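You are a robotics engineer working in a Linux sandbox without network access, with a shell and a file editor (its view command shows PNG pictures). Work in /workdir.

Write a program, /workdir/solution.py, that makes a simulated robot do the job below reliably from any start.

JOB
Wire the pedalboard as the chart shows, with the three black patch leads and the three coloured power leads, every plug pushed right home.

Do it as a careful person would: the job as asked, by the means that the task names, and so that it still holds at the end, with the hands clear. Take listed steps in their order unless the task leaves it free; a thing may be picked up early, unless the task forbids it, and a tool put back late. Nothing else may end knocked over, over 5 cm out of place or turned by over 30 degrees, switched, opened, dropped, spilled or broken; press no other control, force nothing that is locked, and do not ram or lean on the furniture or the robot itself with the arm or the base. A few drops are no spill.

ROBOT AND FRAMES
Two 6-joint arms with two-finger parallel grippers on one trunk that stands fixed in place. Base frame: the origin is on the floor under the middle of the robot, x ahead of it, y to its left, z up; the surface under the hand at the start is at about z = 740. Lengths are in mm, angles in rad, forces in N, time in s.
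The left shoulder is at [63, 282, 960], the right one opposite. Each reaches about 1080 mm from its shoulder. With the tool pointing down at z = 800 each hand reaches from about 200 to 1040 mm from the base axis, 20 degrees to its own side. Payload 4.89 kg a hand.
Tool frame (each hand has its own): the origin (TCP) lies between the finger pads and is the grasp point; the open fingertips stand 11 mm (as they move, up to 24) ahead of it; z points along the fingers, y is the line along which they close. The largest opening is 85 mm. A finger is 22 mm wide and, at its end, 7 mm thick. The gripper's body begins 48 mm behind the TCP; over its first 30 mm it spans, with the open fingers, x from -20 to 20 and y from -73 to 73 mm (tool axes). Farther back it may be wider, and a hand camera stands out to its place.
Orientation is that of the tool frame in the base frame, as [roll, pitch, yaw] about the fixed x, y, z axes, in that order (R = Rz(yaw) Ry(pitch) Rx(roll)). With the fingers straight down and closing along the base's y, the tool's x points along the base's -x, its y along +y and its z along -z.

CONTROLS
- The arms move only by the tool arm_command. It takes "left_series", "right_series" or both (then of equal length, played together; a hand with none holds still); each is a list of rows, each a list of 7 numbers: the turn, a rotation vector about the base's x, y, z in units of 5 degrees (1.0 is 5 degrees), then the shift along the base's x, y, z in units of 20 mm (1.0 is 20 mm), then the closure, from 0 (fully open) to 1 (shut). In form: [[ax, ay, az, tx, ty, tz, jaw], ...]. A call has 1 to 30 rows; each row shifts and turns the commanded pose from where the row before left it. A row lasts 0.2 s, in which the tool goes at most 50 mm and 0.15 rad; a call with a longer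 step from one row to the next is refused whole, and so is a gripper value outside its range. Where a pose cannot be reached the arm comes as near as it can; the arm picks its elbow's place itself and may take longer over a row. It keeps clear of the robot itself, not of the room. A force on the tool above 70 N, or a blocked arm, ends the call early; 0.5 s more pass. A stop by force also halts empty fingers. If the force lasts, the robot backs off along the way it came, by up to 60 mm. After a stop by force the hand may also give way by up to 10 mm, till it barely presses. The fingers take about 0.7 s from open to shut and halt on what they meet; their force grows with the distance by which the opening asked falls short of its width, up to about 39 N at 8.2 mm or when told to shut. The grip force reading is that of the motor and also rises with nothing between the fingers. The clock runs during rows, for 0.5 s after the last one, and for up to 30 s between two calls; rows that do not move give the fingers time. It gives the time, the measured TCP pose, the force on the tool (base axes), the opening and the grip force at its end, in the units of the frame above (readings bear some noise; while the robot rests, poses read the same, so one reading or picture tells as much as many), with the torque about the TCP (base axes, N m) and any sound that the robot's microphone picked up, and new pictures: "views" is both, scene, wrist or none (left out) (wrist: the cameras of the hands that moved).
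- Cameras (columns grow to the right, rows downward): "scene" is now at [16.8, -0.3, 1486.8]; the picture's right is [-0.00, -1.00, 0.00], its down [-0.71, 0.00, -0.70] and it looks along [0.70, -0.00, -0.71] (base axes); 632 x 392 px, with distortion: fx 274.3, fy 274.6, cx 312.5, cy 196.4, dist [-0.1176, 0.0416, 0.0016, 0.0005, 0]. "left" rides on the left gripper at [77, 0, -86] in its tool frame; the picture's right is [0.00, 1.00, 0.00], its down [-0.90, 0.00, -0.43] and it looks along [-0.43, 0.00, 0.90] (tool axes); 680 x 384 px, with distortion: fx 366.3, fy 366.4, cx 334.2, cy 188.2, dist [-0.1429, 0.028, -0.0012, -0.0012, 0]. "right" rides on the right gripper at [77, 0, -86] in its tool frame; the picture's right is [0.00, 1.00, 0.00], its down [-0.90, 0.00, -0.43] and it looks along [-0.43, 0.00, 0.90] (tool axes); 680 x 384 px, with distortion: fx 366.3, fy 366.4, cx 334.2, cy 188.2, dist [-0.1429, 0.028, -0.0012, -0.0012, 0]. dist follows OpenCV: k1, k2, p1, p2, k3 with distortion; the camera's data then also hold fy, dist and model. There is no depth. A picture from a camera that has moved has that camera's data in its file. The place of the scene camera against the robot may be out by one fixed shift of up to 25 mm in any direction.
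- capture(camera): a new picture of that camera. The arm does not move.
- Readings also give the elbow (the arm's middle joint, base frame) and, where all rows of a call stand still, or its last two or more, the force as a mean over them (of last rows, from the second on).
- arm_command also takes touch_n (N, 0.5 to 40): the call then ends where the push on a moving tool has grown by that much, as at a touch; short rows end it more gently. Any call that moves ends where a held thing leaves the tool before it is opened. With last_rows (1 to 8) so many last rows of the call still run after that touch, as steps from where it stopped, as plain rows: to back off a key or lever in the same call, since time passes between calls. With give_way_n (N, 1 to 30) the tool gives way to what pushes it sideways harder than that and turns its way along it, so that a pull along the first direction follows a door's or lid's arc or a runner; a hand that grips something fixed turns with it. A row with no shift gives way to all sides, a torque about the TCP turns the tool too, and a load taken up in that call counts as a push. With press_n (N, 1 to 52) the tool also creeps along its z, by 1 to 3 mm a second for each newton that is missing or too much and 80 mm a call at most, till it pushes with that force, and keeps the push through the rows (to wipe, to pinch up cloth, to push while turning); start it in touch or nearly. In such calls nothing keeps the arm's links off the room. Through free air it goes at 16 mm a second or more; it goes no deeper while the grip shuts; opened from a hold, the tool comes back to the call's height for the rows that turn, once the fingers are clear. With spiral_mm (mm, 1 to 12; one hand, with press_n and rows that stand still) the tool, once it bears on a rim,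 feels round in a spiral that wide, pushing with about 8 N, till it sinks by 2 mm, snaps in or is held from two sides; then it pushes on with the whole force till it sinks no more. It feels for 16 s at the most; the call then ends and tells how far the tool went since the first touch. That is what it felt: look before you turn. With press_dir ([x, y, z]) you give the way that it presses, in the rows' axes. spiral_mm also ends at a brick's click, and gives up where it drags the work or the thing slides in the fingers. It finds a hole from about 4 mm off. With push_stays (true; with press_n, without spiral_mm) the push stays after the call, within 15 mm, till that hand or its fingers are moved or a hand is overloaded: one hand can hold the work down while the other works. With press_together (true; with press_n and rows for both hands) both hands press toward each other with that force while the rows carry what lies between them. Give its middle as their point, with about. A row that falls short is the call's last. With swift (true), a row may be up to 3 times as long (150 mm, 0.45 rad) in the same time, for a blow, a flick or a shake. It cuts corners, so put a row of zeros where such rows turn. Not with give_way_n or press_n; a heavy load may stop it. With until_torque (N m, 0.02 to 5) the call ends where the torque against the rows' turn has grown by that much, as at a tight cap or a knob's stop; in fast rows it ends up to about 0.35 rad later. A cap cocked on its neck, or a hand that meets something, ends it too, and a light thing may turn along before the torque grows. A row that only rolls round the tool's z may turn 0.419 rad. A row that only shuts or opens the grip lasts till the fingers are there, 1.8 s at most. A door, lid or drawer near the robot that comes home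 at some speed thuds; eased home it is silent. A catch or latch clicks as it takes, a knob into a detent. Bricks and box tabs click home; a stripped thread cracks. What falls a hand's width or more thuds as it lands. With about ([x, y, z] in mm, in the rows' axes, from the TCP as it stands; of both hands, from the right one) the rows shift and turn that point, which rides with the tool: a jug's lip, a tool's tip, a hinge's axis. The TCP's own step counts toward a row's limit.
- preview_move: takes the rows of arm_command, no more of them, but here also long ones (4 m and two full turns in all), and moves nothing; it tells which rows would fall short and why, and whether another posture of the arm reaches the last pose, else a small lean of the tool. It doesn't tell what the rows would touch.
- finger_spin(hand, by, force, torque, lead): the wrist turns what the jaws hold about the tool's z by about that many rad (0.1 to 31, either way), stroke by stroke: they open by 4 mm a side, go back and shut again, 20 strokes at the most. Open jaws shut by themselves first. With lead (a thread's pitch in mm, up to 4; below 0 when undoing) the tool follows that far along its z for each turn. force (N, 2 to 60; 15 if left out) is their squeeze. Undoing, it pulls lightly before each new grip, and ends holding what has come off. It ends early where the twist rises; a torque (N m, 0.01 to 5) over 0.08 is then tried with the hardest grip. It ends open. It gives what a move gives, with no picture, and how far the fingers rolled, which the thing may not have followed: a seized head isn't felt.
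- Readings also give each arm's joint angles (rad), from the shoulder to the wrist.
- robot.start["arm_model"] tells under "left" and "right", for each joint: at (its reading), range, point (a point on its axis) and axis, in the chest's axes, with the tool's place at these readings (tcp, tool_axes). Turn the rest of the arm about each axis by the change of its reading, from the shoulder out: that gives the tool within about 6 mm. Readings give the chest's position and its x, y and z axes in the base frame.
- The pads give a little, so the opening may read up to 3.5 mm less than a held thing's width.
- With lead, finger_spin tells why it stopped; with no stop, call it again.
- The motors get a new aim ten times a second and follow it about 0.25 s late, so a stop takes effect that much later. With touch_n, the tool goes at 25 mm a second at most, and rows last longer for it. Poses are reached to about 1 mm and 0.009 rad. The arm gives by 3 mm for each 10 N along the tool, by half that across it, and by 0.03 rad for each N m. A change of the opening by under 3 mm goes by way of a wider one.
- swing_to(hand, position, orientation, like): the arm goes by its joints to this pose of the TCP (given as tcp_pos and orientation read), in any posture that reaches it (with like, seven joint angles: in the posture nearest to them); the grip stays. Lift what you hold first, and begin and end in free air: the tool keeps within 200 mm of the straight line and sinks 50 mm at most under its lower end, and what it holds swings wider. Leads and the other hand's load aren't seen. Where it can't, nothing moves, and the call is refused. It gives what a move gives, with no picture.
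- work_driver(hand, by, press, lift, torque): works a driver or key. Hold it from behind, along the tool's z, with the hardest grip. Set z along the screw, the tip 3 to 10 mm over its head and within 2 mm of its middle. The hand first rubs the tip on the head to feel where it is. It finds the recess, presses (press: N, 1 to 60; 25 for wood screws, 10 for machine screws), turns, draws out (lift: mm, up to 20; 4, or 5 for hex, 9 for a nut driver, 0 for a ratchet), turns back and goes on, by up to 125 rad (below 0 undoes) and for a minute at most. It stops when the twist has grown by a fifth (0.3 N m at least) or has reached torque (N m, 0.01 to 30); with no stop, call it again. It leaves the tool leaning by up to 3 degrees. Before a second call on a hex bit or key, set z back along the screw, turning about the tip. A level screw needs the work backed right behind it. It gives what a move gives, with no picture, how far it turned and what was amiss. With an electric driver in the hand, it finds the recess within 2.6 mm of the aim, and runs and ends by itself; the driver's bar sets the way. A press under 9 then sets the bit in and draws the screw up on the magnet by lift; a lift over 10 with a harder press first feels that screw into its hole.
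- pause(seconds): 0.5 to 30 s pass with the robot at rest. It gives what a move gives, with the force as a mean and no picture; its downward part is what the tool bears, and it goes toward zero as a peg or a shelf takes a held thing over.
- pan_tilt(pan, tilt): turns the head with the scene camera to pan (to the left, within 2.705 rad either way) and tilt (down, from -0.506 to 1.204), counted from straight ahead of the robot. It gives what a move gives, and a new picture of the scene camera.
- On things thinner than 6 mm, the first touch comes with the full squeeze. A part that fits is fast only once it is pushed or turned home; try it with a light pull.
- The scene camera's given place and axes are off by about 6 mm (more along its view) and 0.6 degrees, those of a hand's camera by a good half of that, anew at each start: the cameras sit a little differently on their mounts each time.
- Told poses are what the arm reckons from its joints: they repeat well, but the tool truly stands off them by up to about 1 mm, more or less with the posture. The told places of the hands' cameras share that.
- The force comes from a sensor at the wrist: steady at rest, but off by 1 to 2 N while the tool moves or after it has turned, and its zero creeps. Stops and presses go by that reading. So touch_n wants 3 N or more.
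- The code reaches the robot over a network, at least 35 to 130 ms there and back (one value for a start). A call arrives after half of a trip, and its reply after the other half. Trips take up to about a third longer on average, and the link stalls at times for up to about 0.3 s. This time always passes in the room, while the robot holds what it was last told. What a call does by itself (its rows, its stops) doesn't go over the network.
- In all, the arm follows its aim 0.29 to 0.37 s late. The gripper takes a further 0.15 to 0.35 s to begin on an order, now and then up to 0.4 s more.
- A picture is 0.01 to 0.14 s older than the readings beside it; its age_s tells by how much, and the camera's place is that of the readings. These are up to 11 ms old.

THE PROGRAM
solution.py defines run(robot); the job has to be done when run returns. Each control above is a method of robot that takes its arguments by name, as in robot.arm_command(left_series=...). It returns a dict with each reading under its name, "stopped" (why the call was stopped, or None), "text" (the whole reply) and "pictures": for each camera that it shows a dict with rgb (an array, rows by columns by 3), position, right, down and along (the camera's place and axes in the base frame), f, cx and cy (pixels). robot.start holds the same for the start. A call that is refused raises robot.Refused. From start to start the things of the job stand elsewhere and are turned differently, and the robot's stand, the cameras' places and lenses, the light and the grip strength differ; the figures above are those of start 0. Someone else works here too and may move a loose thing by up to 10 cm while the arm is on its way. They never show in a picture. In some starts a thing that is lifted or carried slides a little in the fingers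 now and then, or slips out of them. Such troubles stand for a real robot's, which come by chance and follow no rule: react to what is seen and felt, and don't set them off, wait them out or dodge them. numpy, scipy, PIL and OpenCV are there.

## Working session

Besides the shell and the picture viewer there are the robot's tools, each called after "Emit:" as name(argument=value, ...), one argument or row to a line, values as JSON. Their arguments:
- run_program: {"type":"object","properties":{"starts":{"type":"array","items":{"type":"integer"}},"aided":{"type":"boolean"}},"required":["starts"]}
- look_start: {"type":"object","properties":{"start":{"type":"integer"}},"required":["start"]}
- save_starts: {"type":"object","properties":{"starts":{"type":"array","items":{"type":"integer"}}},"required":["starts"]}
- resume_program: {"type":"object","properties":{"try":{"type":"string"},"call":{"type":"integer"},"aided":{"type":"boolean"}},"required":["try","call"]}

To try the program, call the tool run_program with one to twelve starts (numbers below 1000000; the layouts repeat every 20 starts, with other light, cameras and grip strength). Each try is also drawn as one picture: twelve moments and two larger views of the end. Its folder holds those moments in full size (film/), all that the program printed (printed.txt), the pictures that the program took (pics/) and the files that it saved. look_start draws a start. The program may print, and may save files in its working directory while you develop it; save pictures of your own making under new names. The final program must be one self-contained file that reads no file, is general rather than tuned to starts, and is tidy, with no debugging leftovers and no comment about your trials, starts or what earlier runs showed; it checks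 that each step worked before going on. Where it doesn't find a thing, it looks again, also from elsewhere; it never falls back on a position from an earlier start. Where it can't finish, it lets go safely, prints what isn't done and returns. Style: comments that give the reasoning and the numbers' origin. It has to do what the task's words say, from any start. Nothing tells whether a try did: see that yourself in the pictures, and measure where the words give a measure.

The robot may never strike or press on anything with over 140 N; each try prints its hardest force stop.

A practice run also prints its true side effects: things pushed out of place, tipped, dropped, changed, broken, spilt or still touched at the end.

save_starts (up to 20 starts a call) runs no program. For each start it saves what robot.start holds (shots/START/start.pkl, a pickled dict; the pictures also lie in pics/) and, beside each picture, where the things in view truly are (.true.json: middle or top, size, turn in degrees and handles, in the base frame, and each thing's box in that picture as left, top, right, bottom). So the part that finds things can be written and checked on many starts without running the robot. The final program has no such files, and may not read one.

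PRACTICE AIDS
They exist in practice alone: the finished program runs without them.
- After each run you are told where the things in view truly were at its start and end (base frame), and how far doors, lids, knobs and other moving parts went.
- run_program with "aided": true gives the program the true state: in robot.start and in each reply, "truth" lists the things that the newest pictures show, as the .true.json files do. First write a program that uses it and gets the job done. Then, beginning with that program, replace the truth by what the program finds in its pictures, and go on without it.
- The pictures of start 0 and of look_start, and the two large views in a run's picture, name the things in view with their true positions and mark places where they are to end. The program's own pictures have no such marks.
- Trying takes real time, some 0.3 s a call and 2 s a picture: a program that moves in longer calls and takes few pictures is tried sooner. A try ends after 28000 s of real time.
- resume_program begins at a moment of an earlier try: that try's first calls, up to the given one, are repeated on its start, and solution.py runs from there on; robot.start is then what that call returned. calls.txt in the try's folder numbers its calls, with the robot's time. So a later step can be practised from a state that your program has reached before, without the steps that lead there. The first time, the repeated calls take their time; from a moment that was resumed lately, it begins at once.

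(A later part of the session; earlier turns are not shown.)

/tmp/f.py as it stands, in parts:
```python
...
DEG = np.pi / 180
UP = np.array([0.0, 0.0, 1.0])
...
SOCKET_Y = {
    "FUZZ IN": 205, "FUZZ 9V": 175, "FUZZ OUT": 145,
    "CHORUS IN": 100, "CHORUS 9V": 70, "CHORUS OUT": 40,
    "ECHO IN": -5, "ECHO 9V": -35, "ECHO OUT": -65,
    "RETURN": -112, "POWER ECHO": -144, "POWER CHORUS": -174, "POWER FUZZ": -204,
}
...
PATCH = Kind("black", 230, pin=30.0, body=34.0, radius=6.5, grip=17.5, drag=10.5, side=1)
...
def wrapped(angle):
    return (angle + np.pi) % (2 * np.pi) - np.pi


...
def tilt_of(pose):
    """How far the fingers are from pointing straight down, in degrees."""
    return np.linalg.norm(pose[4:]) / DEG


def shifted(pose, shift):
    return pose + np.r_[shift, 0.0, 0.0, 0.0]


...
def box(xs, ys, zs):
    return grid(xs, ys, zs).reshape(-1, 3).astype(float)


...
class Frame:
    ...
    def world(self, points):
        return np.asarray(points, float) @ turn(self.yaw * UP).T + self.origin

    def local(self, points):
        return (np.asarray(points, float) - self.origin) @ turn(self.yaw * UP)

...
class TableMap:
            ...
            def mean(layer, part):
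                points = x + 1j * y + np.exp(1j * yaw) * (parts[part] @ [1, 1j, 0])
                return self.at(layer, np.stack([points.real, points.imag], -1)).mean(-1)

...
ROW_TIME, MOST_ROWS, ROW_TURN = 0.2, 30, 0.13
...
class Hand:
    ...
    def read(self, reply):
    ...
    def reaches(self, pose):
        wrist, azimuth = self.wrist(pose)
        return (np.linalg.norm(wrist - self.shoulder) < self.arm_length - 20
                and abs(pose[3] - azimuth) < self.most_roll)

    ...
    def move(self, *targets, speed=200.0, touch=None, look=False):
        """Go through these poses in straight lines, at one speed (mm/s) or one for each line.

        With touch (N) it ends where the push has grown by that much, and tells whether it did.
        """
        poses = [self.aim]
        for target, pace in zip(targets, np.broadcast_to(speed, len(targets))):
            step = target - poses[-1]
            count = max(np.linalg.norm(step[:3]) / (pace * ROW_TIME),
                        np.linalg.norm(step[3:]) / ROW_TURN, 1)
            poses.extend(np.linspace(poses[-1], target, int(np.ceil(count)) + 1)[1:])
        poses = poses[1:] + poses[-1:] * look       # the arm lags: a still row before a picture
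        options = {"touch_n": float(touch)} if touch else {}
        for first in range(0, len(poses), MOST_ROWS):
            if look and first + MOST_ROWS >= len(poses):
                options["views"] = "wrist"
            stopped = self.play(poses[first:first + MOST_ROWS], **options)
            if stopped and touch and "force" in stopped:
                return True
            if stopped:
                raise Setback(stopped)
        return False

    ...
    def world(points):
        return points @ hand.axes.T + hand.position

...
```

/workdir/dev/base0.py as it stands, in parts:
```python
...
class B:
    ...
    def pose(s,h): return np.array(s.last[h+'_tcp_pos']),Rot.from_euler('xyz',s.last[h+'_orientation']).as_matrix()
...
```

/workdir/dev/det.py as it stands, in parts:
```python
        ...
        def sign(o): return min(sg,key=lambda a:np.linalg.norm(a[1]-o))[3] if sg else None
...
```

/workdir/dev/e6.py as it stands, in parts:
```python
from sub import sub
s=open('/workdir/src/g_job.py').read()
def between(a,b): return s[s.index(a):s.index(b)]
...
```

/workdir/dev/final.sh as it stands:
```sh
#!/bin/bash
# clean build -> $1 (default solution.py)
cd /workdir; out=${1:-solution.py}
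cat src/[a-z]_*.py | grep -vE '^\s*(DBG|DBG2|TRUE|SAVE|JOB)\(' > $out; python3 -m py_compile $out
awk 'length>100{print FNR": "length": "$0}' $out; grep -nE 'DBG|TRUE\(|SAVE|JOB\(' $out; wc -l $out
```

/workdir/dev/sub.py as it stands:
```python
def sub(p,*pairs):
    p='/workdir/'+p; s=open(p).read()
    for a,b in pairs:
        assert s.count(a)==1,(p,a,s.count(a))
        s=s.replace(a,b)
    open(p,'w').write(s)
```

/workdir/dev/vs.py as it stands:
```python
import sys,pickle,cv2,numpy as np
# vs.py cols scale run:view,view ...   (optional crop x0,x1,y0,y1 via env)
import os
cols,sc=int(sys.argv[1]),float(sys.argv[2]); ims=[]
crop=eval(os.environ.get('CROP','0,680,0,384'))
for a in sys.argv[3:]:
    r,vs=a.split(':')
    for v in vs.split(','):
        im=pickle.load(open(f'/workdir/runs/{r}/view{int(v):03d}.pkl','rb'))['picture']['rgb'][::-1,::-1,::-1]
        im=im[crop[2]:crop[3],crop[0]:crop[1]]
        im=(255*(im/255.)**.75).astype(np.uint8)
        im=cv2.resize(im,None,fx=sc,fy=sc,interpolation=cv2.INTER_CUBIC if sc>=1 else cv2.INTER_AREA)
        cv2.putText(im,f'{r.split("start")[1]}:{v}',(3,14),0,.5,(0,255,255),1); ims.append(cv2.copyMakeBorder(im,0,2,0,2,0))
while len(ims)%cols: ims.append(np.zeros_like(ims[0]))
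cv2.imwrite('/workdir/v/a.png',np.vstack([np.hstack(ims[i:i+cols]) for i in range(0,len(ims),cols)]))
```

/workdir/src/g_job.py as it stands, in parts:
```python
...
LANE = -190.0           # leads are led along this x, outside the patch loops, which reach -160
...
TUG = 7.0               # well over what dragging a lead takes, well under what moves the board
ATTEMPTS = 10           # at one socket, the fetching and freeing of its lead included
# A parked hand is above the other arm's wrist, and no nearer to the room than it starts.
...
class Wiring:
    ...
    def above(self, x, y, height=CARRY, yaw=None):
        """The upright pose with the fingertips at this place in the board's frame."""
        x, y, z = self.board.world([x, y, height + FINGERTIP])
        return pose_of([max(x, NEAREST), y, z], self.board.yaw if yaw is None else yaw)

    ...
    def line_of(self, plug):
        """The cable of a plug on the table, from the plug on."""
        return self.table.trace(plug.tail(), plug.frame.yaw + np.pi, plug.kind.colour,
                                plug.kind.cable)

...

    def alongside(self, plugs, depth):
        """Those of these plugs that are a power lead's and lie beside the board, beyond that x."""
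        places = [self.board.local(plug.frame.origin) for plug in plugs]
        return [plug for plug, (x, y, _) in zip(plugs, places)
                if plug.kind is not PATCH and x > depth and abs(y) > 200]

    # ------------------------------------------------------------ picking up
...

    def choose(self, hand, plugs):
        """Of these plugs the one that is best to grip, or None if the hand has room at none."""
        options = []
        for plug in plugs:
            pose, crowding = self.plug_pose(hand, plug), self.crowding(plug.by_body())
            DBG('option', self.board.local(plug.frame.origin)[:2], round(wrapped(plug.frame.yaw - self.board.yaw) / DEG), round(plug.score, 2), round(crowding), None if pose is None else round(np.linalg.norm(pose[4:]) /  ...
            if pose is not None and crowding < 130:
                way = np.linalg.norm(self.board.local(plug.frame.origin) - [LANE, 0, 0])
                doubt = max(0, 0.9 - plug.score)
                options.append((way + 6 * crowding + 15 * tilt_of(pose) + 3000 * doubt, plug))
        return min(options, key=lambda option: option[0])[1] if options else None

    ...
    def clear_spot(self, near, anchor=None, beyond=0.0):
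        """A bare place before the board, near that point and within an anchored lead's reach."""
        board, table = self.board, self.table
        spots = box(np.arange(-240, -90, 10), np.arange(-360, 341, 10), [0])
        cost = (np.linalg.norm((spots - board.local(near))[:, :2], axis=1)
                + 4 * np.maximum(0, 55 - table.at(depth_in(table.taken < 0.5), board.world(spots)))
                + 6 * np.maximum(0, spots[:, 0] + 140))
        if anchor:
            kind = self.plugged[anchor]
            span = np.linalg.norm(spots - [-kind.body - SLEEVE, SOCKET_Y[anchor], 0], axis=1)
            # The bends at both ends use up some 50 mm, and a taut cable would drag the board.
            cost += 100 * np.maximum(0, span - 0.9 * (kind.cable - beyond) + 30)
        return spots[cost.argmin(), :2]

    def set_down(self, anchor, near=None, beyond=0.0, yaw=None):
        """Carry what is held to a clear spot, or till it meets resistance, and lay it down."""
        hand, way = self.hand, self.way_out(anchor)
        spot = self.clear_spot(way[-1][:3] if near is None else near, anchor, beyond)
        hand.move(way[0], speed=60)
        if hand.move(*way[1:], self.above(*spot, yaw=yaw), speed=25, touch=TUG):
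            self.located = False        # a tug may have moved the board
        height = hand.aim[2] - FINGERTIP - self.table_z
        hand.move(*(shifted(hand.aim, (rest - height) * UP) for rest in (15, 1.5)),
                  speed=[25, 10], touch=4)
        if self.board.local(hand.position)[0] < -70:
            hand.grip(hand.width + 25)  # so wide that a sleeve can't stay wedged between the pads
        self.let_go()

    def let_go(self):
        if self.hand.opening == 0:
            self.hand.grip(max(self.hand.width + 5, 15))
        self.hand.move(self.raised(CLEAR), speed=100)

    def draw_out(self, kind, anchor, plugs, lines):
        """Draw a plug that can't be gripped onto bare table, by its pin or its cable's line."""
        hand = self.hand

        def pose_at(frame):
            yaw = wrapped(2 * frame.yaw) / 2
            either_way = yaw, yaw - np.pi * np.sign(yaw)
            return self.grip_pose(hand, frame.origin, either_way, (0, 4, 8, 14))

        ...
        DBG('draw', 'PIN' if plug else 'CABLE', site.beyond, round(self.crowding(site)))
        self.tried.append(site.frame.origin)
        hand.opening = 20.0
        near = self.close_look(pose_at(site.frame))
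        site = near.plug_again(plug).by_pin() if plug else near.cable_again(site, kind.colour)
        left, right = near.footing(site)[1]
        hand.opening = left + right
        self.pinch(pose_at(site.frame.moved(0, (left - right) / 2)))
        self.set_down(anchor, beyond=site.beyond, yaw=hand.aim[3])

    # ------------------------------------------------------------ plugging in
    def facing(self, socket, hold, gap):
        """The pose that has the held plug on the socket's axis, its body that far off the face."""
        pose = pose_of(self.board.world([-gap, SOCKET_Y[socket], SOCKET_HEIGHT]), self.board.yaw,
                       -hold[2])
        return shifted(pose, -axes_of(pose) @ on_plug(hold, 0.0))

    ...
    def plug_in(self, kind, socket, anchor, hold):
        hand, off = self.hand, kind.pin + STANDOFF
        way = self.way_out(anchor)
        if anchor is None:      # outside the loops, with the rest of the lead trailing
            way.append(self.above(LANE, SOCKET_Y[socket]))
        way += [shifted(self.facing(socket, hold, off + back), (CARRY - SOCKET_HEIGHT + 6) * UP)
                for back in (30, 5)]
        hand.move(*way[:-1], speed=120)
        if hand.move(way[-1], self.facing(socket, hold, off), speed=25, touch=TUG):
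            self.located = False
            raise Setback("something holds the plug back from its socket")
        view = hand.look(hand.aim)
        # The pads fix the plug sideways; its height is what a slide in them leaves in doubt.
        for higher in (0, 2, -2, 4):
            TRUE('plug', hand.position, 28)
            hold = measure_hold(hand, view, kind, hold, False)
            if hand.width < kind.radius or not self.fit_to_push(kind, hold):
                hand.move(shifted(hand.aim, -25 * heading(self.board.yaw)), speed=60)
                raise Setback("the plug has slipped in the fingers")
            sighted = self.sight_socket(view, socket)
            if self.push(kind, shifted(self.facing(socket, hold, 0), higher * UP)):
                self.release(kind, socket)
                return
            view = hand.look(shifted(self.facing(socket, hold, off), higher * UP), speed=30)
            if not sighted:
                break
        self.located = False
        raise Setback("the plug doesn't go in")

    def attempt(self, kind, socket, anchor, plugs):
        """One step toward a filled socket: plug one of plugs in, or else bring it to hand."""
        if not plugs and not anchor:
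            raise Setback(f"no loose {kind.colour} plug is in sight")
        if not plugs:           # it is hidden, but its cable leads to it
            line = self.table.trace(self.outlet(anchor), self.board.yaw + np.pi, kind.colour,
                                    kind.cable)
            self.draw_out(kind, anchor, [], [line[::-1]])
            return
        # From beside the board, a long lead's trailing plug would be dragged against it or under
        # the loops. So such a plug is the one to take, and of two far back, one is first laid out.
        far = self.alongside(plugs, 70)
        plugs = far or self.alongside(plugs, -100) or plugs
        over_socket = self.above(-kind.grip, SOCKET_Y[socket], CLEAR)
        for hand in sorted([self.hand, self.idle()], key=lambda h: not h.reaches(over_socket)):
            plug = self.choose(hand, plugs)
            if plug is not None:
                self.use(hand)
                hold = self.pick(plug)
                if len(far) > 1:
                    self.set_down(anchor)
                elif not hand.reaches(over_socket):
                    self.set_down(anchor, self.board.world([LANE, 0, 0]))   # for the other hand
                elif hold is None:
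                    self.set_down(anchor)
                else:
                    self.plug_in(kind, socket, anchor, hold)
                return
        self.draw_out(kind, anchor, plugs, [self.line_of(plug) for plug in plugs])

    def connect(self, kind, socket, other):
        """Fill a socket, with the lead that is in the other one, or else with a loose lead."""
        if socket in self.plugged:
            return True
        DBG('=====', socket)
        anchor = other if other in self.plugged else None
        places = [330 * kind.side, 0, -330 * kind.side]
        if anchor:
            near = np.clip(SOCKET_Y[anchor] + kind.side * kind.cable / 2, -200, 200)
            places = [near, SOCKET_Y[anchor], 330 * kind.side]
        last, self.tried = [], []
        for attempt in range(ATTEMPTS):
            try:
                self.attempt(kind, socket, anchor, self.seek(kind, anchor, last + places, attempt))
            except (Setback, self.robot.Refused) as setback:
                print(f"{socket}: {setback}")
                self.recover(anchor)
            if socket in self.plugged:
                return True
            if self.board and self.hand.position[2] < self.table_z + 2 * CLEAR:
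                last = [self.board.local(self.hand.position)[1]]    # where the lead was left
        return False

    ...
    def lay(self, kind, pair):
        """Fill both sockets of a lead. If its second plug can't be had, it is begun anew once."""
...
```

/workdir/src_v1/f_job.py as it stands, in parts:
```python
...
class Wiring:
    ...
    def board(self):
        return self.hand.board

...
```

View /workdir/v/a.png

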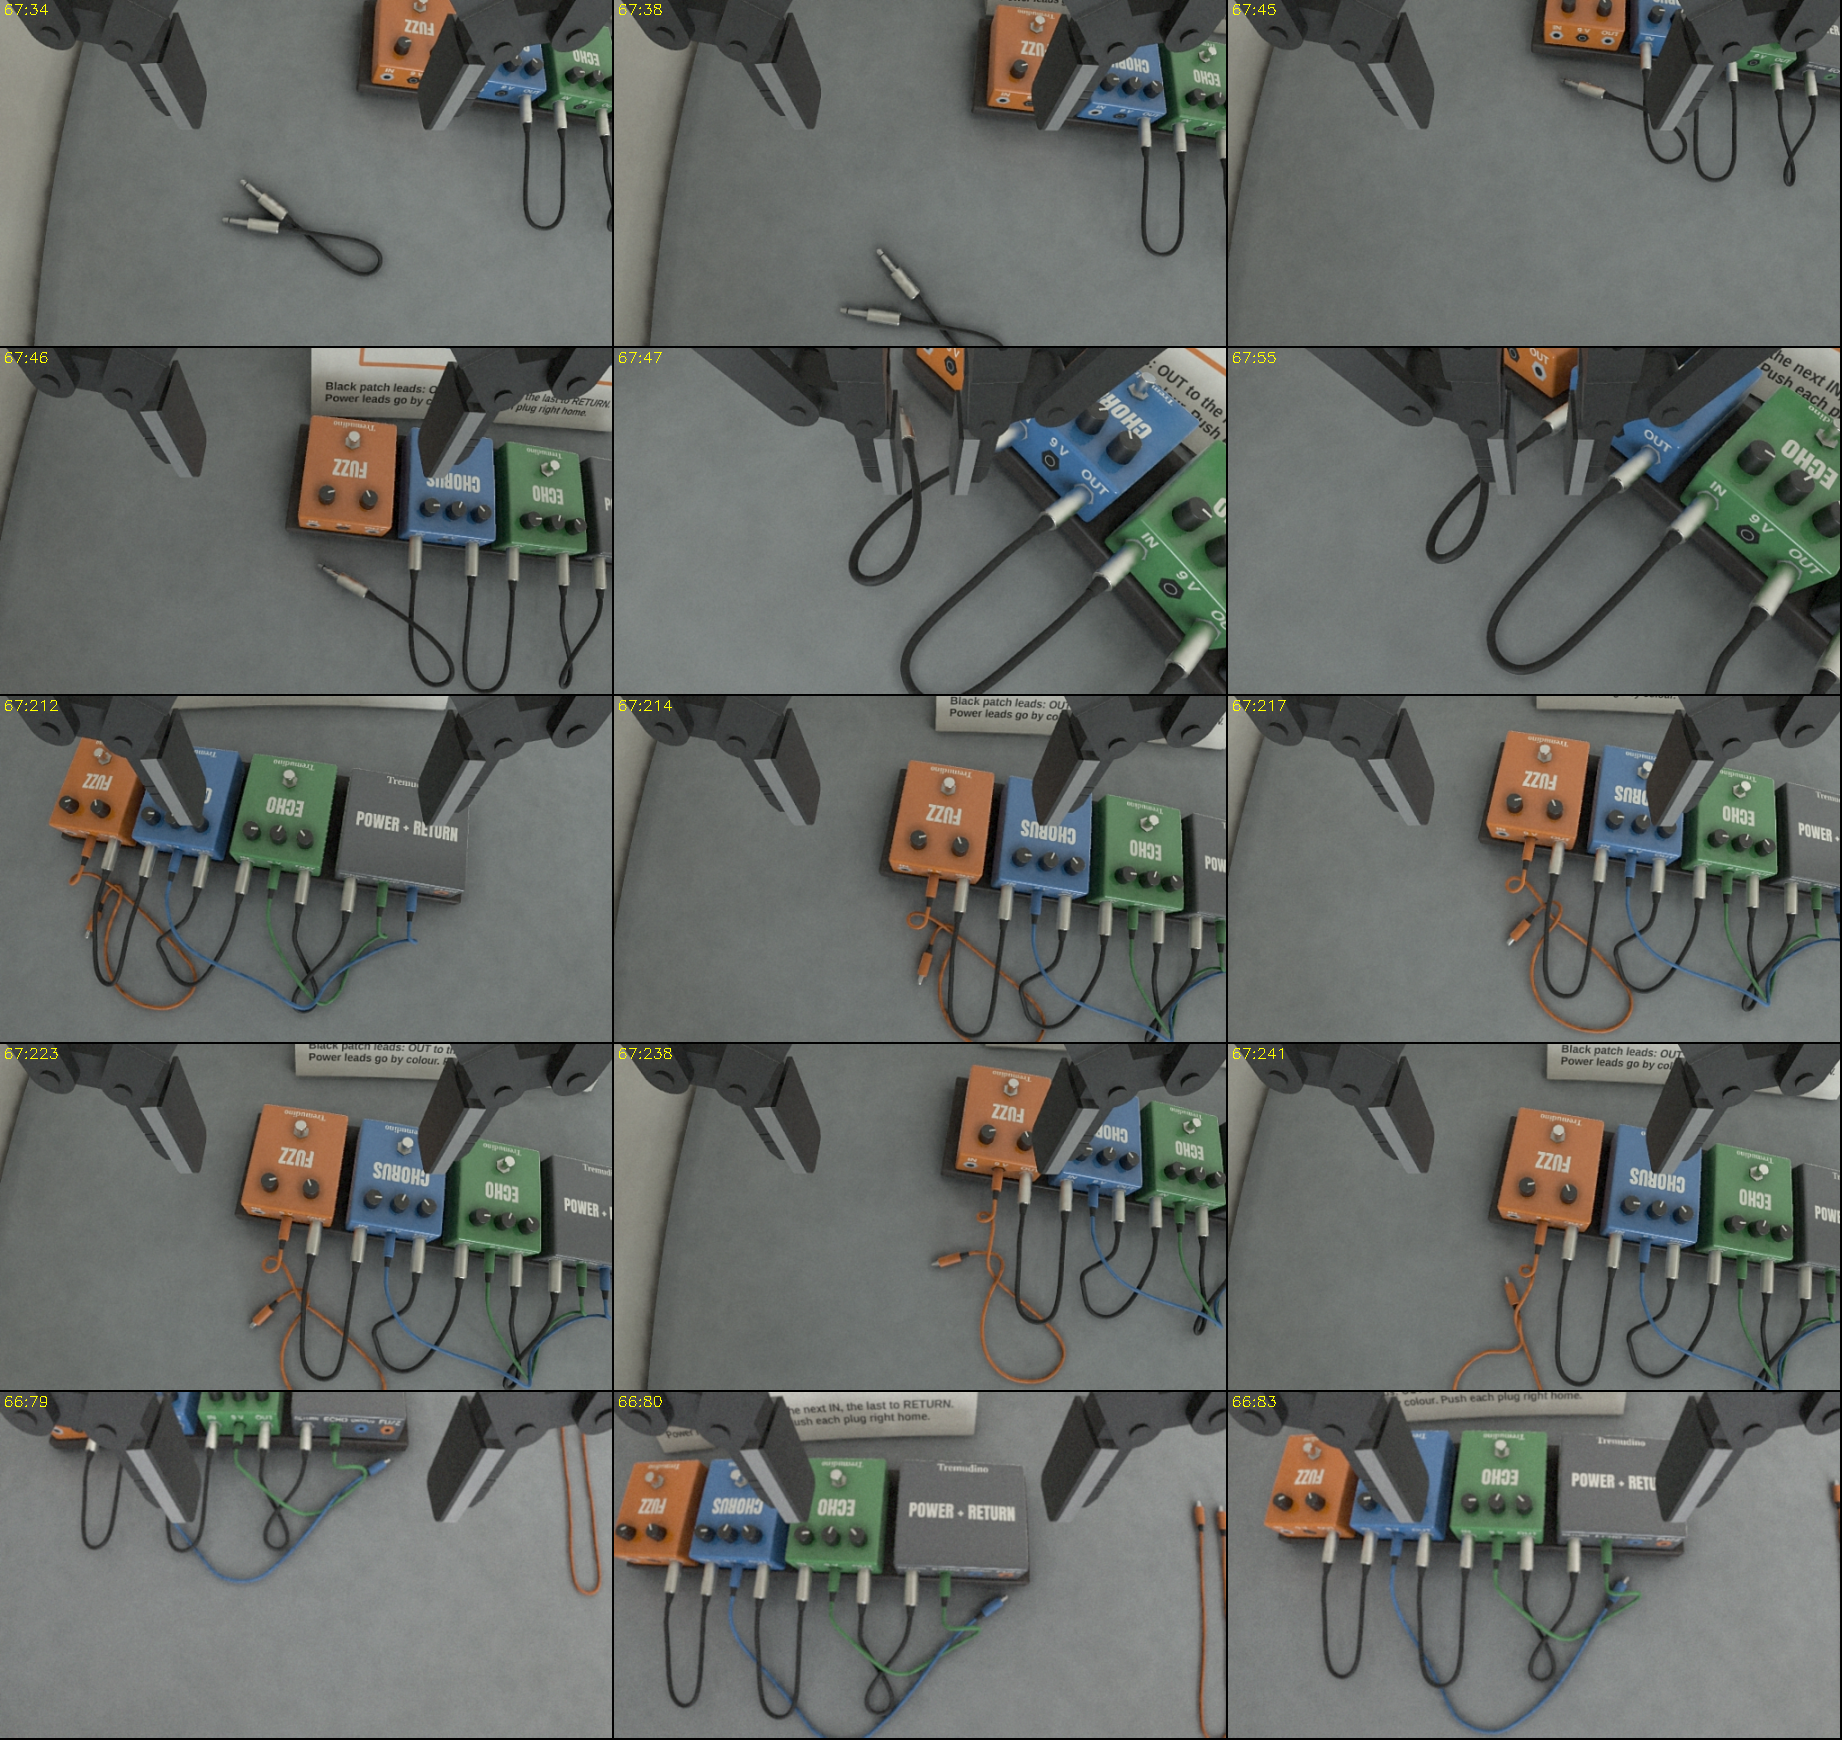

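```bash
cd /workdir && awk '/# view 55$/,/# view 56$/' runs/019_start67/log.txt | cut -c1-190; awk '/# view 120$/,/# view 121$/' runs/019_start67/log.txt | cut -c1-190;  awk '/# view 215$/,/# view 216$/' runs/019_start67/log.txt | cut -c1-150; awk '/===== FUZZ 9V/,/===== POWER FUZZ/' runs/019_start67/log.txt | grep -E 'option|view' | tr '\n' ' ' | cut -c1-1500; python3 dev/vs.py 3 0.9 019_start67:193,198,200,202,204,205,207,209,221
```

```text
   # view 55
   # cable 92.0 [707.8  84.1 746. ] [-2.6 -0.7] 0.84
> 133 t=316.6 r=614 arm l n=8  p=[705.3, 85.7, 787.2] F=[1.0, -0.2, 0.8] w=14.1 g=0.8  
> 134 t=320.4 r=626 arm l n=15 {'touch_n': 4.0} p=[705.3, 85.4, 765.1] F=[-0.1, 0.1, 0.7] w=14.1 g=0.0 stopped in row 15 (left hand): the force on the tool changed by as much as was asked; t
> 135 t=321.9 r=631 arm l n=1  p=[705.4, 85.2, 765.3] F=[0.7, -1.0, 0.5] w=3.0 g=38.3  
   # pinch 0.2999999999999545 3.0 [-0.7 -0.8  0.3]
> 136 t=323.5 r=638 arm l n=5  p=[708.0, 85.0, 818.3] F=[12.8, -4.9, -16.7] w=3.0 g=38.9  
> 137 t=325.2 r=646 arm l n=19 {'touch_n': 7.0} p=[701.9, 100.1, 814.0] F=[1.9, -4.0, -8.1] w=3.0 g=39.1 stopped in row 6 (left hand): the force on the tool changed by as much as was asked; 
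> 138 t=326.9 r=650 arm l n=14 {'touch_n': 4.0} p=[700.6, 101.7, 803.5] F=[-1.1, -0.2, 0.4] w=3.0 g=38.9 stopped in row 5 (left hand): the force on the tool changed by as much as was asked; 
> 139 t=328.4 r=654 arm l n=1  p=[701.7, 100.6, 802.6] F=[0.1, -0.2, -0.5] w=28.1 g=0.1  
> 140 t=329.6 r=657 arm l n=3  p=[701.8, 100.8, 856.0] F=[0.8, 0.0, -0.3] w=28.1 g=0.0  
> 141 t=333.1 r=659 arm l n=14  p=[450.4, 329.4, 1198.7] F=[0.9, 0.1, -0.3] w=28.1 g=0.1  
> 142 t=334.2 r=661 pan r n=0 {'pan': 0.08, 'tilt': 0.763} p=[449.5, -400.1, 1199.8] F=[0.4, -1.6, 0.0] w=85.1 g=0.1  
   # board [(1.04, array([771.,  33., 740.])), (1.04, array([771.,  33., 740.])), (1.04, array([771.,  33., 740.])), (0.88, array([1224.,   30.,  740.]))]
> 143 t=337.4 r=665 arm l n=11  p=[706.9, 110.7, 1024.9] F=[0.3, 0.3, -0.3] w=20.1 g=0.0  
   # view 56
   # view 120
   # cable 88.0 [653.3 124.9 746. ] [ 3.9 -0.2] 0.81
> 244 t=601.4 r=1143 arm l n=4  p=[655.1, 120.9, 787.1] F=[0.0, 0.0, -0.3] w=14.4 g=0.0  
> 245 t=605.0 r=1152 arm l n=15 {'touch_n': 4.0} p=[654.8, 121.2, 764.9] F=[-0.3, -0.3, 0.6] w=14.4 g=0.1 stopped in row 15 (left hand): the force on the tool changed by as much as was asked
> 246 t=606.3 r=1156 arm l n=1  p=[654.8, 121.1, 765.0] F=[-0.2, -0.2, -0.2] w=3.0 g=38.4  
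   # pinch 0.0 3.0 [-0.2 -0.3  0. ]
> 247 t=608.2 r=1162 arm l n=6  p=[657.4, 119.6, 821.1] F=[11.4, -7.0, -12.5] w=3.0 g=39.1  
> 248 t=610.7 r=1174 arm l n=17 {'touch_n': 7.0} p=[654.1, 153.3, 819.3] F=[2.5, -4.1, -4.6] w=3.0 g=38.5 stopped in row 10 (left hand): the force on the tool changed by as much as was asked
> 249 t=614.4 r=1184 arm l n=15 {'touch_n': 4.0} p=[653.2, 154.7, 768.9] F=[-1.0, 0.7, 0.6] w=3.0 g=38.9  
> 250 t=615.9 r=1188 arm l n=1  p=[653.2, 154.7, 768.9] F=[-0.5, -0.4, 0.7] w=28.5 g=0.0  
> 251 t=617.6 r=1192 arm l n=5  p=[652.9, 154.9, 859.5] F=[0.3, -0.5, -0.7] w=28.5 g=0.1  
> 252 t=620.6 r=1194 arm l n=12  p=[449.5, 331.6, 1201.8] F=[0.4, -0.2, -0.4] w=28.5 g=0.1  
> 253 t=621.7 r=1196 pan r n=0 {'pan': 0.08, 'tilt': 0.763} p=[449.6, -400.1, 1199.7] F=[-0.6, -1.8, 0.7] w=85.1 g=0.0  
   # board [(1.05, array([735.,  64., 740.])), (1.05, array([736.,  63., 740.])), (1.05, array([735.,  63., 740.])), (0.88, array([1223.,   29.,  740.]))]
> 254 t=624.9 r=1201 arm l n=10  p=[673.2, 145.7, 1028.7] F=[0.1, 0.3, 0.1] w=20.5 g=0.1  
   # view 121
   # view 215
   # pick [668.8 253.6 745.1] [ 0. -0.] 164 1.04
   # true []
> 498 t=1246.5 r=2281 arm l n=4  p=[653.9, 258.0, 786.4] F=[0.3, -0.3, 0.8] w=12.2 g=0.0  
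> 499 t=1250.1 r=2284 arm l n=15 {'touch_n': 4.0} p=[654.2, 257.8, 765.1] F=[-0.2, 0.4, 0.5] w=12.2 g=0.1 stopped in row 15 (left hand): the force on 
> 500 t=1251.4 r=2286 arm l n=1  p=[654.2, 257.7, 765.1] F=[0.1, 0.0, -0.2] w=5.3 g=36.1  
   # pinch 1.0 5.3 [-0.2 -0.1  1. ]
> 501 t=1253.1 r=2292 arm l n=5  p=[653.8, 257.6, 823.7] F=[0.0, 0.0, -1.7] w=5.3 g=36.2  
> 502 t=1256.0 r=2303 arm l n=11 {'touch_n': 7.0} p=[615.5, 292.8, 823.8] F=[0.4, -0.8, 0.2] w=5.3 g=36.2  
> 503 t=1259.8 r=2316 arm l n=16 {'touch_n': 4.0} p=[616.5, 292.6, 765.6] F=[-0.1, 0.3, 0.5] w=5.3 g=35.8  
> 504 t=1261.3 r=2319 arm l n=1  p=[616.5, 292.7, 765.7] F=[0.0, 0.6, 0.0] w=30.0 g=0.1  
> 505 t=1263.0 r=2320 arm l n=5  p=[615.6, 292.6, 856.1] F=[-0.2, 0.7, -0.2] w=30.0 g=0.1  
> 506 t=1264.9 r=2322 arm l n=6  p=[544.9, 261.5, 1000.4] F=[0.0, 0.3, -0.3] w=85.1 g=0.1  
   # view 216
   # view 192    # view 193    # view 194    # option [ 248.3 -392.8] 6 1.02 0 None    # option [ 326.5 -306. ] 23 0.99 0 None    # option [ 248.3 -392.8] 6 1.02 0 0    # option [ 326.5 -306. ] 23 0.99 0 None    # view 195    # view 196    # view 197    # view 198    # view 199    # option [ 254.8 -311.4] 9 1.05 0 None    # option [ 254.8 -311.4] 9 1.05 0 0    # view 200    # view 201    # view 202    # view 203    # option [-172.1 -337.6] -37 0.95 97 0    # option [-176.3  -51.1] -49 0.92 65 0    # view 204    # view 205    # view 206    # option [-200.2  -60.1] -106 1.06 130 0    # option [-171.  -337.4] -38 0.97 97 0    # view 207    # view 208    # view 209    # view 210    # view 248    # view 249    # view 250    # view 251    # view 252    # view 253    # option [-229.6 -195.4] -8 0.98 0 0    # view 254    # view 255    # view 256    # view 257 
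```

View /workdir/v/a.png

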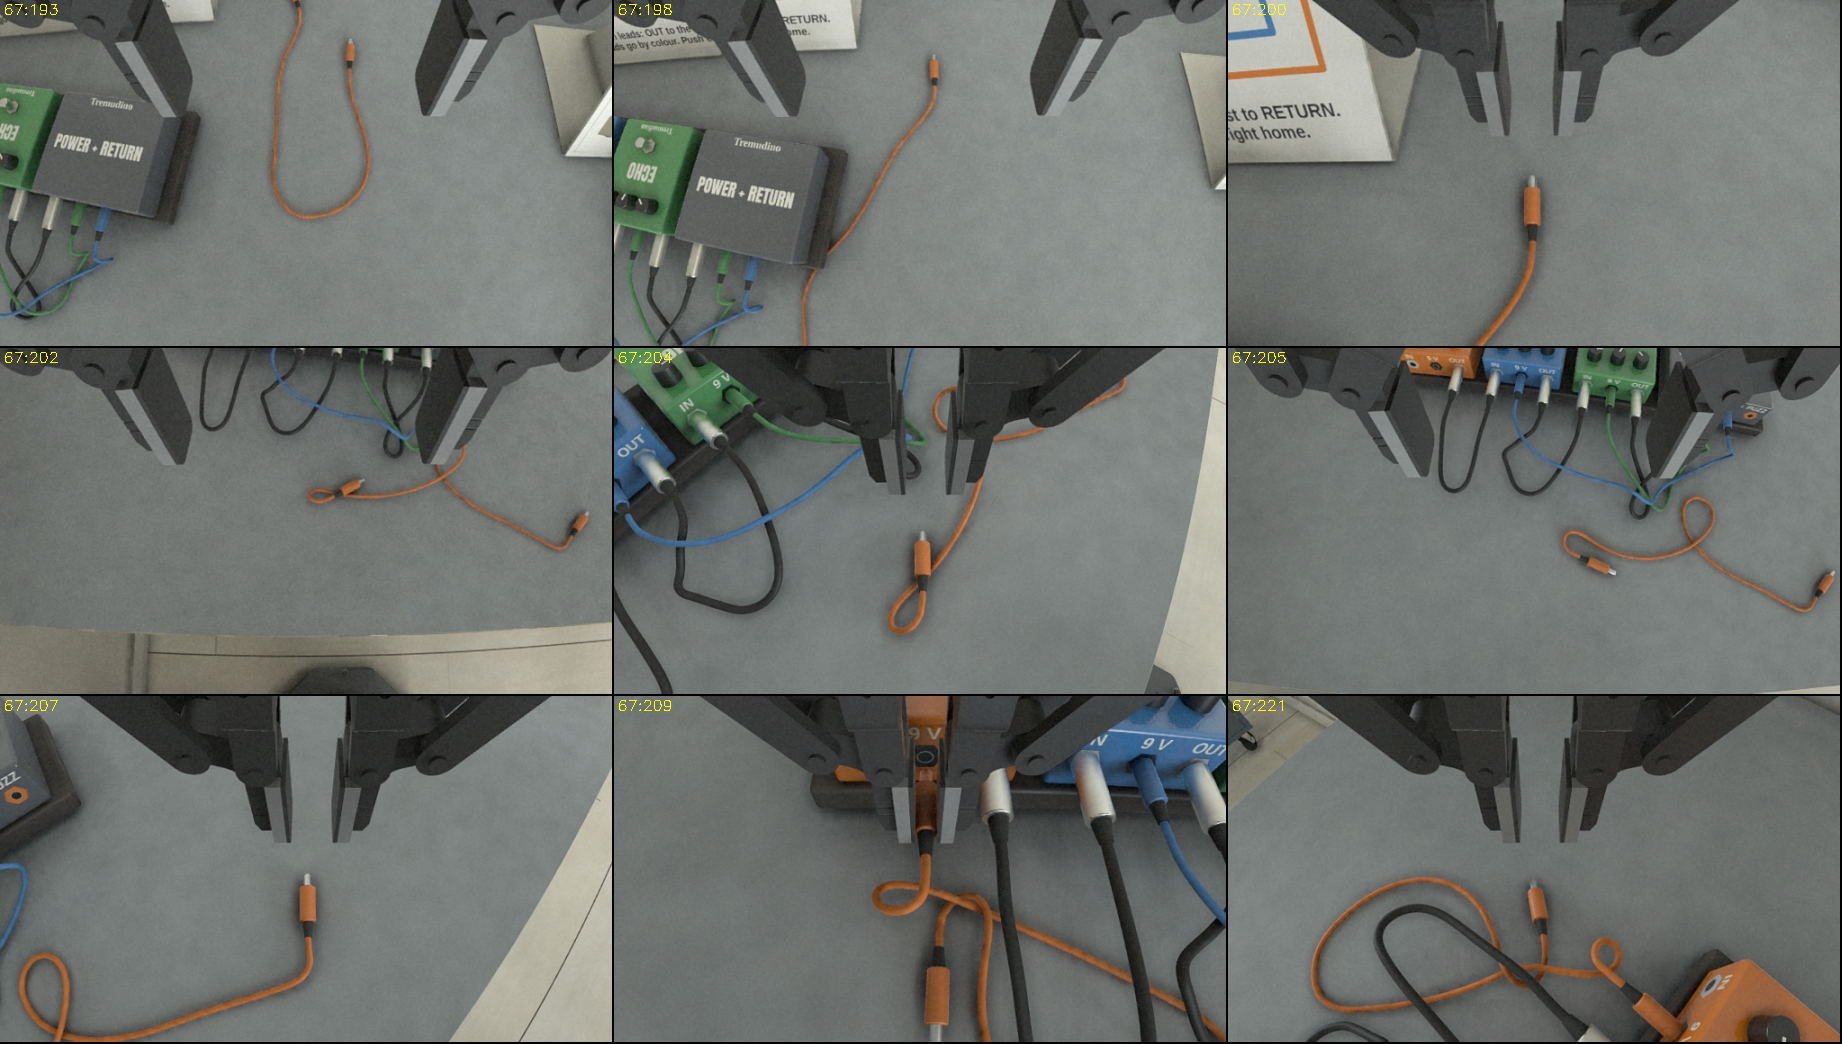

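```bash
cd /workdir && rm -rf src_v4 && cp -r src src_v4 && cat > /tmp/e.py <<'E'
exec(open('/workdir/dev/sub.py').read())
sub('src/g_job.py',
('ATTEMPTS = 10           # at one socket, the fetching and freeing of its lead included',
 'ATTEMPTS = 12           # for a first plug, its fetching and freeing included; half for a second'),
('''        for attempt in range(ATTEMPTS):''','''        for attempt in range(ATTEMPTS // 2 if anchor else ATTEMPTS):'''),
('''    def alongside(self, plugs, depth):
        """Those of these plugs that are a power lead's and lie beside the board, beyond that x."""
        places = [self.board.local(plug.frame.origin) for plug in plugs]
        return [plug for plug, (x, y, _) in zip(plugs, places)
                if plug.kind is not PATCH and x > depth and abs(y) > 200]
''','''    def beside(self, point):
        x, y, _ = self.board.local(point)
        return x > -60 and abs(y) > 200
'''),
('''    def choose(self, hand, plugs):
        """Of these plugs the one that is best to grip, or None if the hand has room at none."""
''','''    def winding(self, plug, side):
        """How far the plug's cable must swing to trail to that side, with the plug at the board.

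        Over half a turn leaves a loop in it, which can drag the lead's other plug along.
        """
        steps = np.diff(self.line_of(plug), axis=0)
        yaws = np.unwrap(np.arctan2(steps[:, 1], steps[:, 0]))
        bend = yaws[len(yaws) // 2:].mean() - yaws[0]
        return abs(wrapped(plug.frame.yaw - self.board.yaw) + bend + side * np.pi / 2)

    def choose(self, hand, plugs, side):
        """The plug that is best to grip and to lead away from that side; None if none has room."""
'''),
('''None if pose is None else round(np.linalg.norm(pose[4:]) / DEG))''','''None if pose is None else round(np.linalg.norm(pose[4:]) / DEG), 'wind', round(self.winding(plug, side) / DEG))'''),
('''                options.append((way + 6 * crowding + 15 * tilt_of(pose) + 3000 * doubt, plug))
''','''                cost = way + 6 * crowding + 15 * tilt_of(pose) + 120 * self.winding(plug, side)
                options.append((cost + 3000 * doubt, plug))
'''),
('''        spots = box(np.arange(-240, -90, 10), np.arange(-360, 341, 10), [0])
''','''        spots = box(np.arange(-240, -90, 10), np.arange(-400, 341, 10), [0])
'''),
('''                + 6 * np.maximum(0, spots[:, 0] + 140))
''','''                + 6 * np.maximum(0, spots[:, 0] + 140))
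        # After a short pull, a lead only springs back to how it lay.
        pull = np.linalg.norm((spots - board.local(self.hand.position))[:, :2], axis=1)
        cost += 2 * np.maximum(0, 120 - pull)
'''),
('''        hand.move(way[0], speed=60)
        if hand.move(*way[1:], self.above(*spot, yaw=yaw), speed=25, touch=TUG):
''','''        if hand.move(*way, self.above(*spot, yaw=yaw), speed=25, touch=TUG):
'''),
('''        hand.move(*(shifted(hand.aim, (rest - height) * UP) for rest in (15, 1.5)),
''','''        hand.move(*(shifted(hand.aim, min(0, rest - height) * UP) for rest in (15, 1.5)),
'''),
('''    def draw_out(self, kind, anchor, plugs, lines):''','''    def draw_out(self, kind, socket, anchor, plugs, lines):'''),
('''        self.set_down(anchor, beyond=site.beyond, yaw=hand.aim[3])
''','''        handy = self.board.world([LANE, SOCKET_Y[socket] + 60 * kind.side, 0])
        self.set_down(anchor, handy if anchor else None, site.beyond, hand.aim[3])
'''),
('''            self.draw_out(kind, anchor, [], [line[::-1]])''','''            self.draw_out(kind, socket, anchor, [], [line[::-1]])'''),
('''        self.draw_out(kind, anchor, plugs, [self''','''        self.draw_out(kind, socket, anchor, plugs, [self'''),
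('''        # the loops. So such a plug is the one to take, and of two far back, one is first laid out.
        far = self.alongside(plugs, 70)
        plugs = far or self.alongside(plugs, -100) or plugs
''','''        # the loops. So such a plug is the one to take, and of two, one is first laid out in front.
        far = [plug for plug in plugs if kind is not PATCH and self.beside(plug.frame.origin)]
        plugs, lay_out = far or plugs, len(far) > 1
'''),
('''            plug = self.choose(hand, plugs)
''','''            plug = self.choose(hand, plugs, -kind.side if lay_out else kind.side)
'''),
('''                if len(far) > 1:
                    self.set_down(anchor)
                elif not hand.reaches(over_socket):
                    self.set_down(anchor, self.board.world([LANE, 0, 0]))   # for the other hand
''','''                if lay_out:
                    self.lead_to(anchor, 400 * np.sign(self.board.local(hand.position)[1]))
                elif not hand.reaches(over_socket):
                    self.lead_to(anchor, 0)                     # for the other hand
'''),
('''    def let_go(self):
''','''    def lead_to(self, anchor, y):
        """Lay the held plug down in the lane, pin first, so that its cable doesn't lie under it."""
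        outward = np.sign(y) or -self.hand.outward
        self.set_down(anchor, self.board.world([LANE - 20, y, 0]),
                      yaw=self.board.yaw + outward * 70 * DEG)

    def let_go(self):
'''))
E
python3 /tmp/e.py; dev/final.sh /tmp/f.py; dev/mk.sh
```

```text
1469 /tmp/f.py
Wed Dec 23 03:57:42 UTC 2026
```

```bash
cd /workdir && cat > /tmp/e.py <<'E'
exec(open('/workdir/dev/sub.py').read())
sub('src/g_job.py',
('''        hand.move(*way[:-1], speed=120)
        if hand.move(way[-1], self.facing(socket, hold, off), speed=25, touch=TUG):
''','''        if hand.move(*way, self.facing(socket, hold, off), speed=25, touch=TUG):
'''))
sub('src/e_hand.py',
('''        poses = [self.aim]
        for target, pace''','''        # A turn of the wrist shifts the force reading by up to 3.5 N a rad, so a call that feels
        # for a touch turns by 1 rad at most.
        row_turn = 1.0 / MOST_ROWS if touch else ROW_TURN
        poses = [self.aim]
        for target, pace'''),
('''np.linalg.norm(step[3:]) / ROW_TURN, 1)''','''np.linalg.norm(step[3:]) / row_turn, 1)'''))
E
python3 /tmp/e.py; dev/final.sh /tmp/f.py; dev/mk.sh
```

```text
1471 /tmp/f.py
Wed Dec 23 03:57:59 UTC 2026
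```

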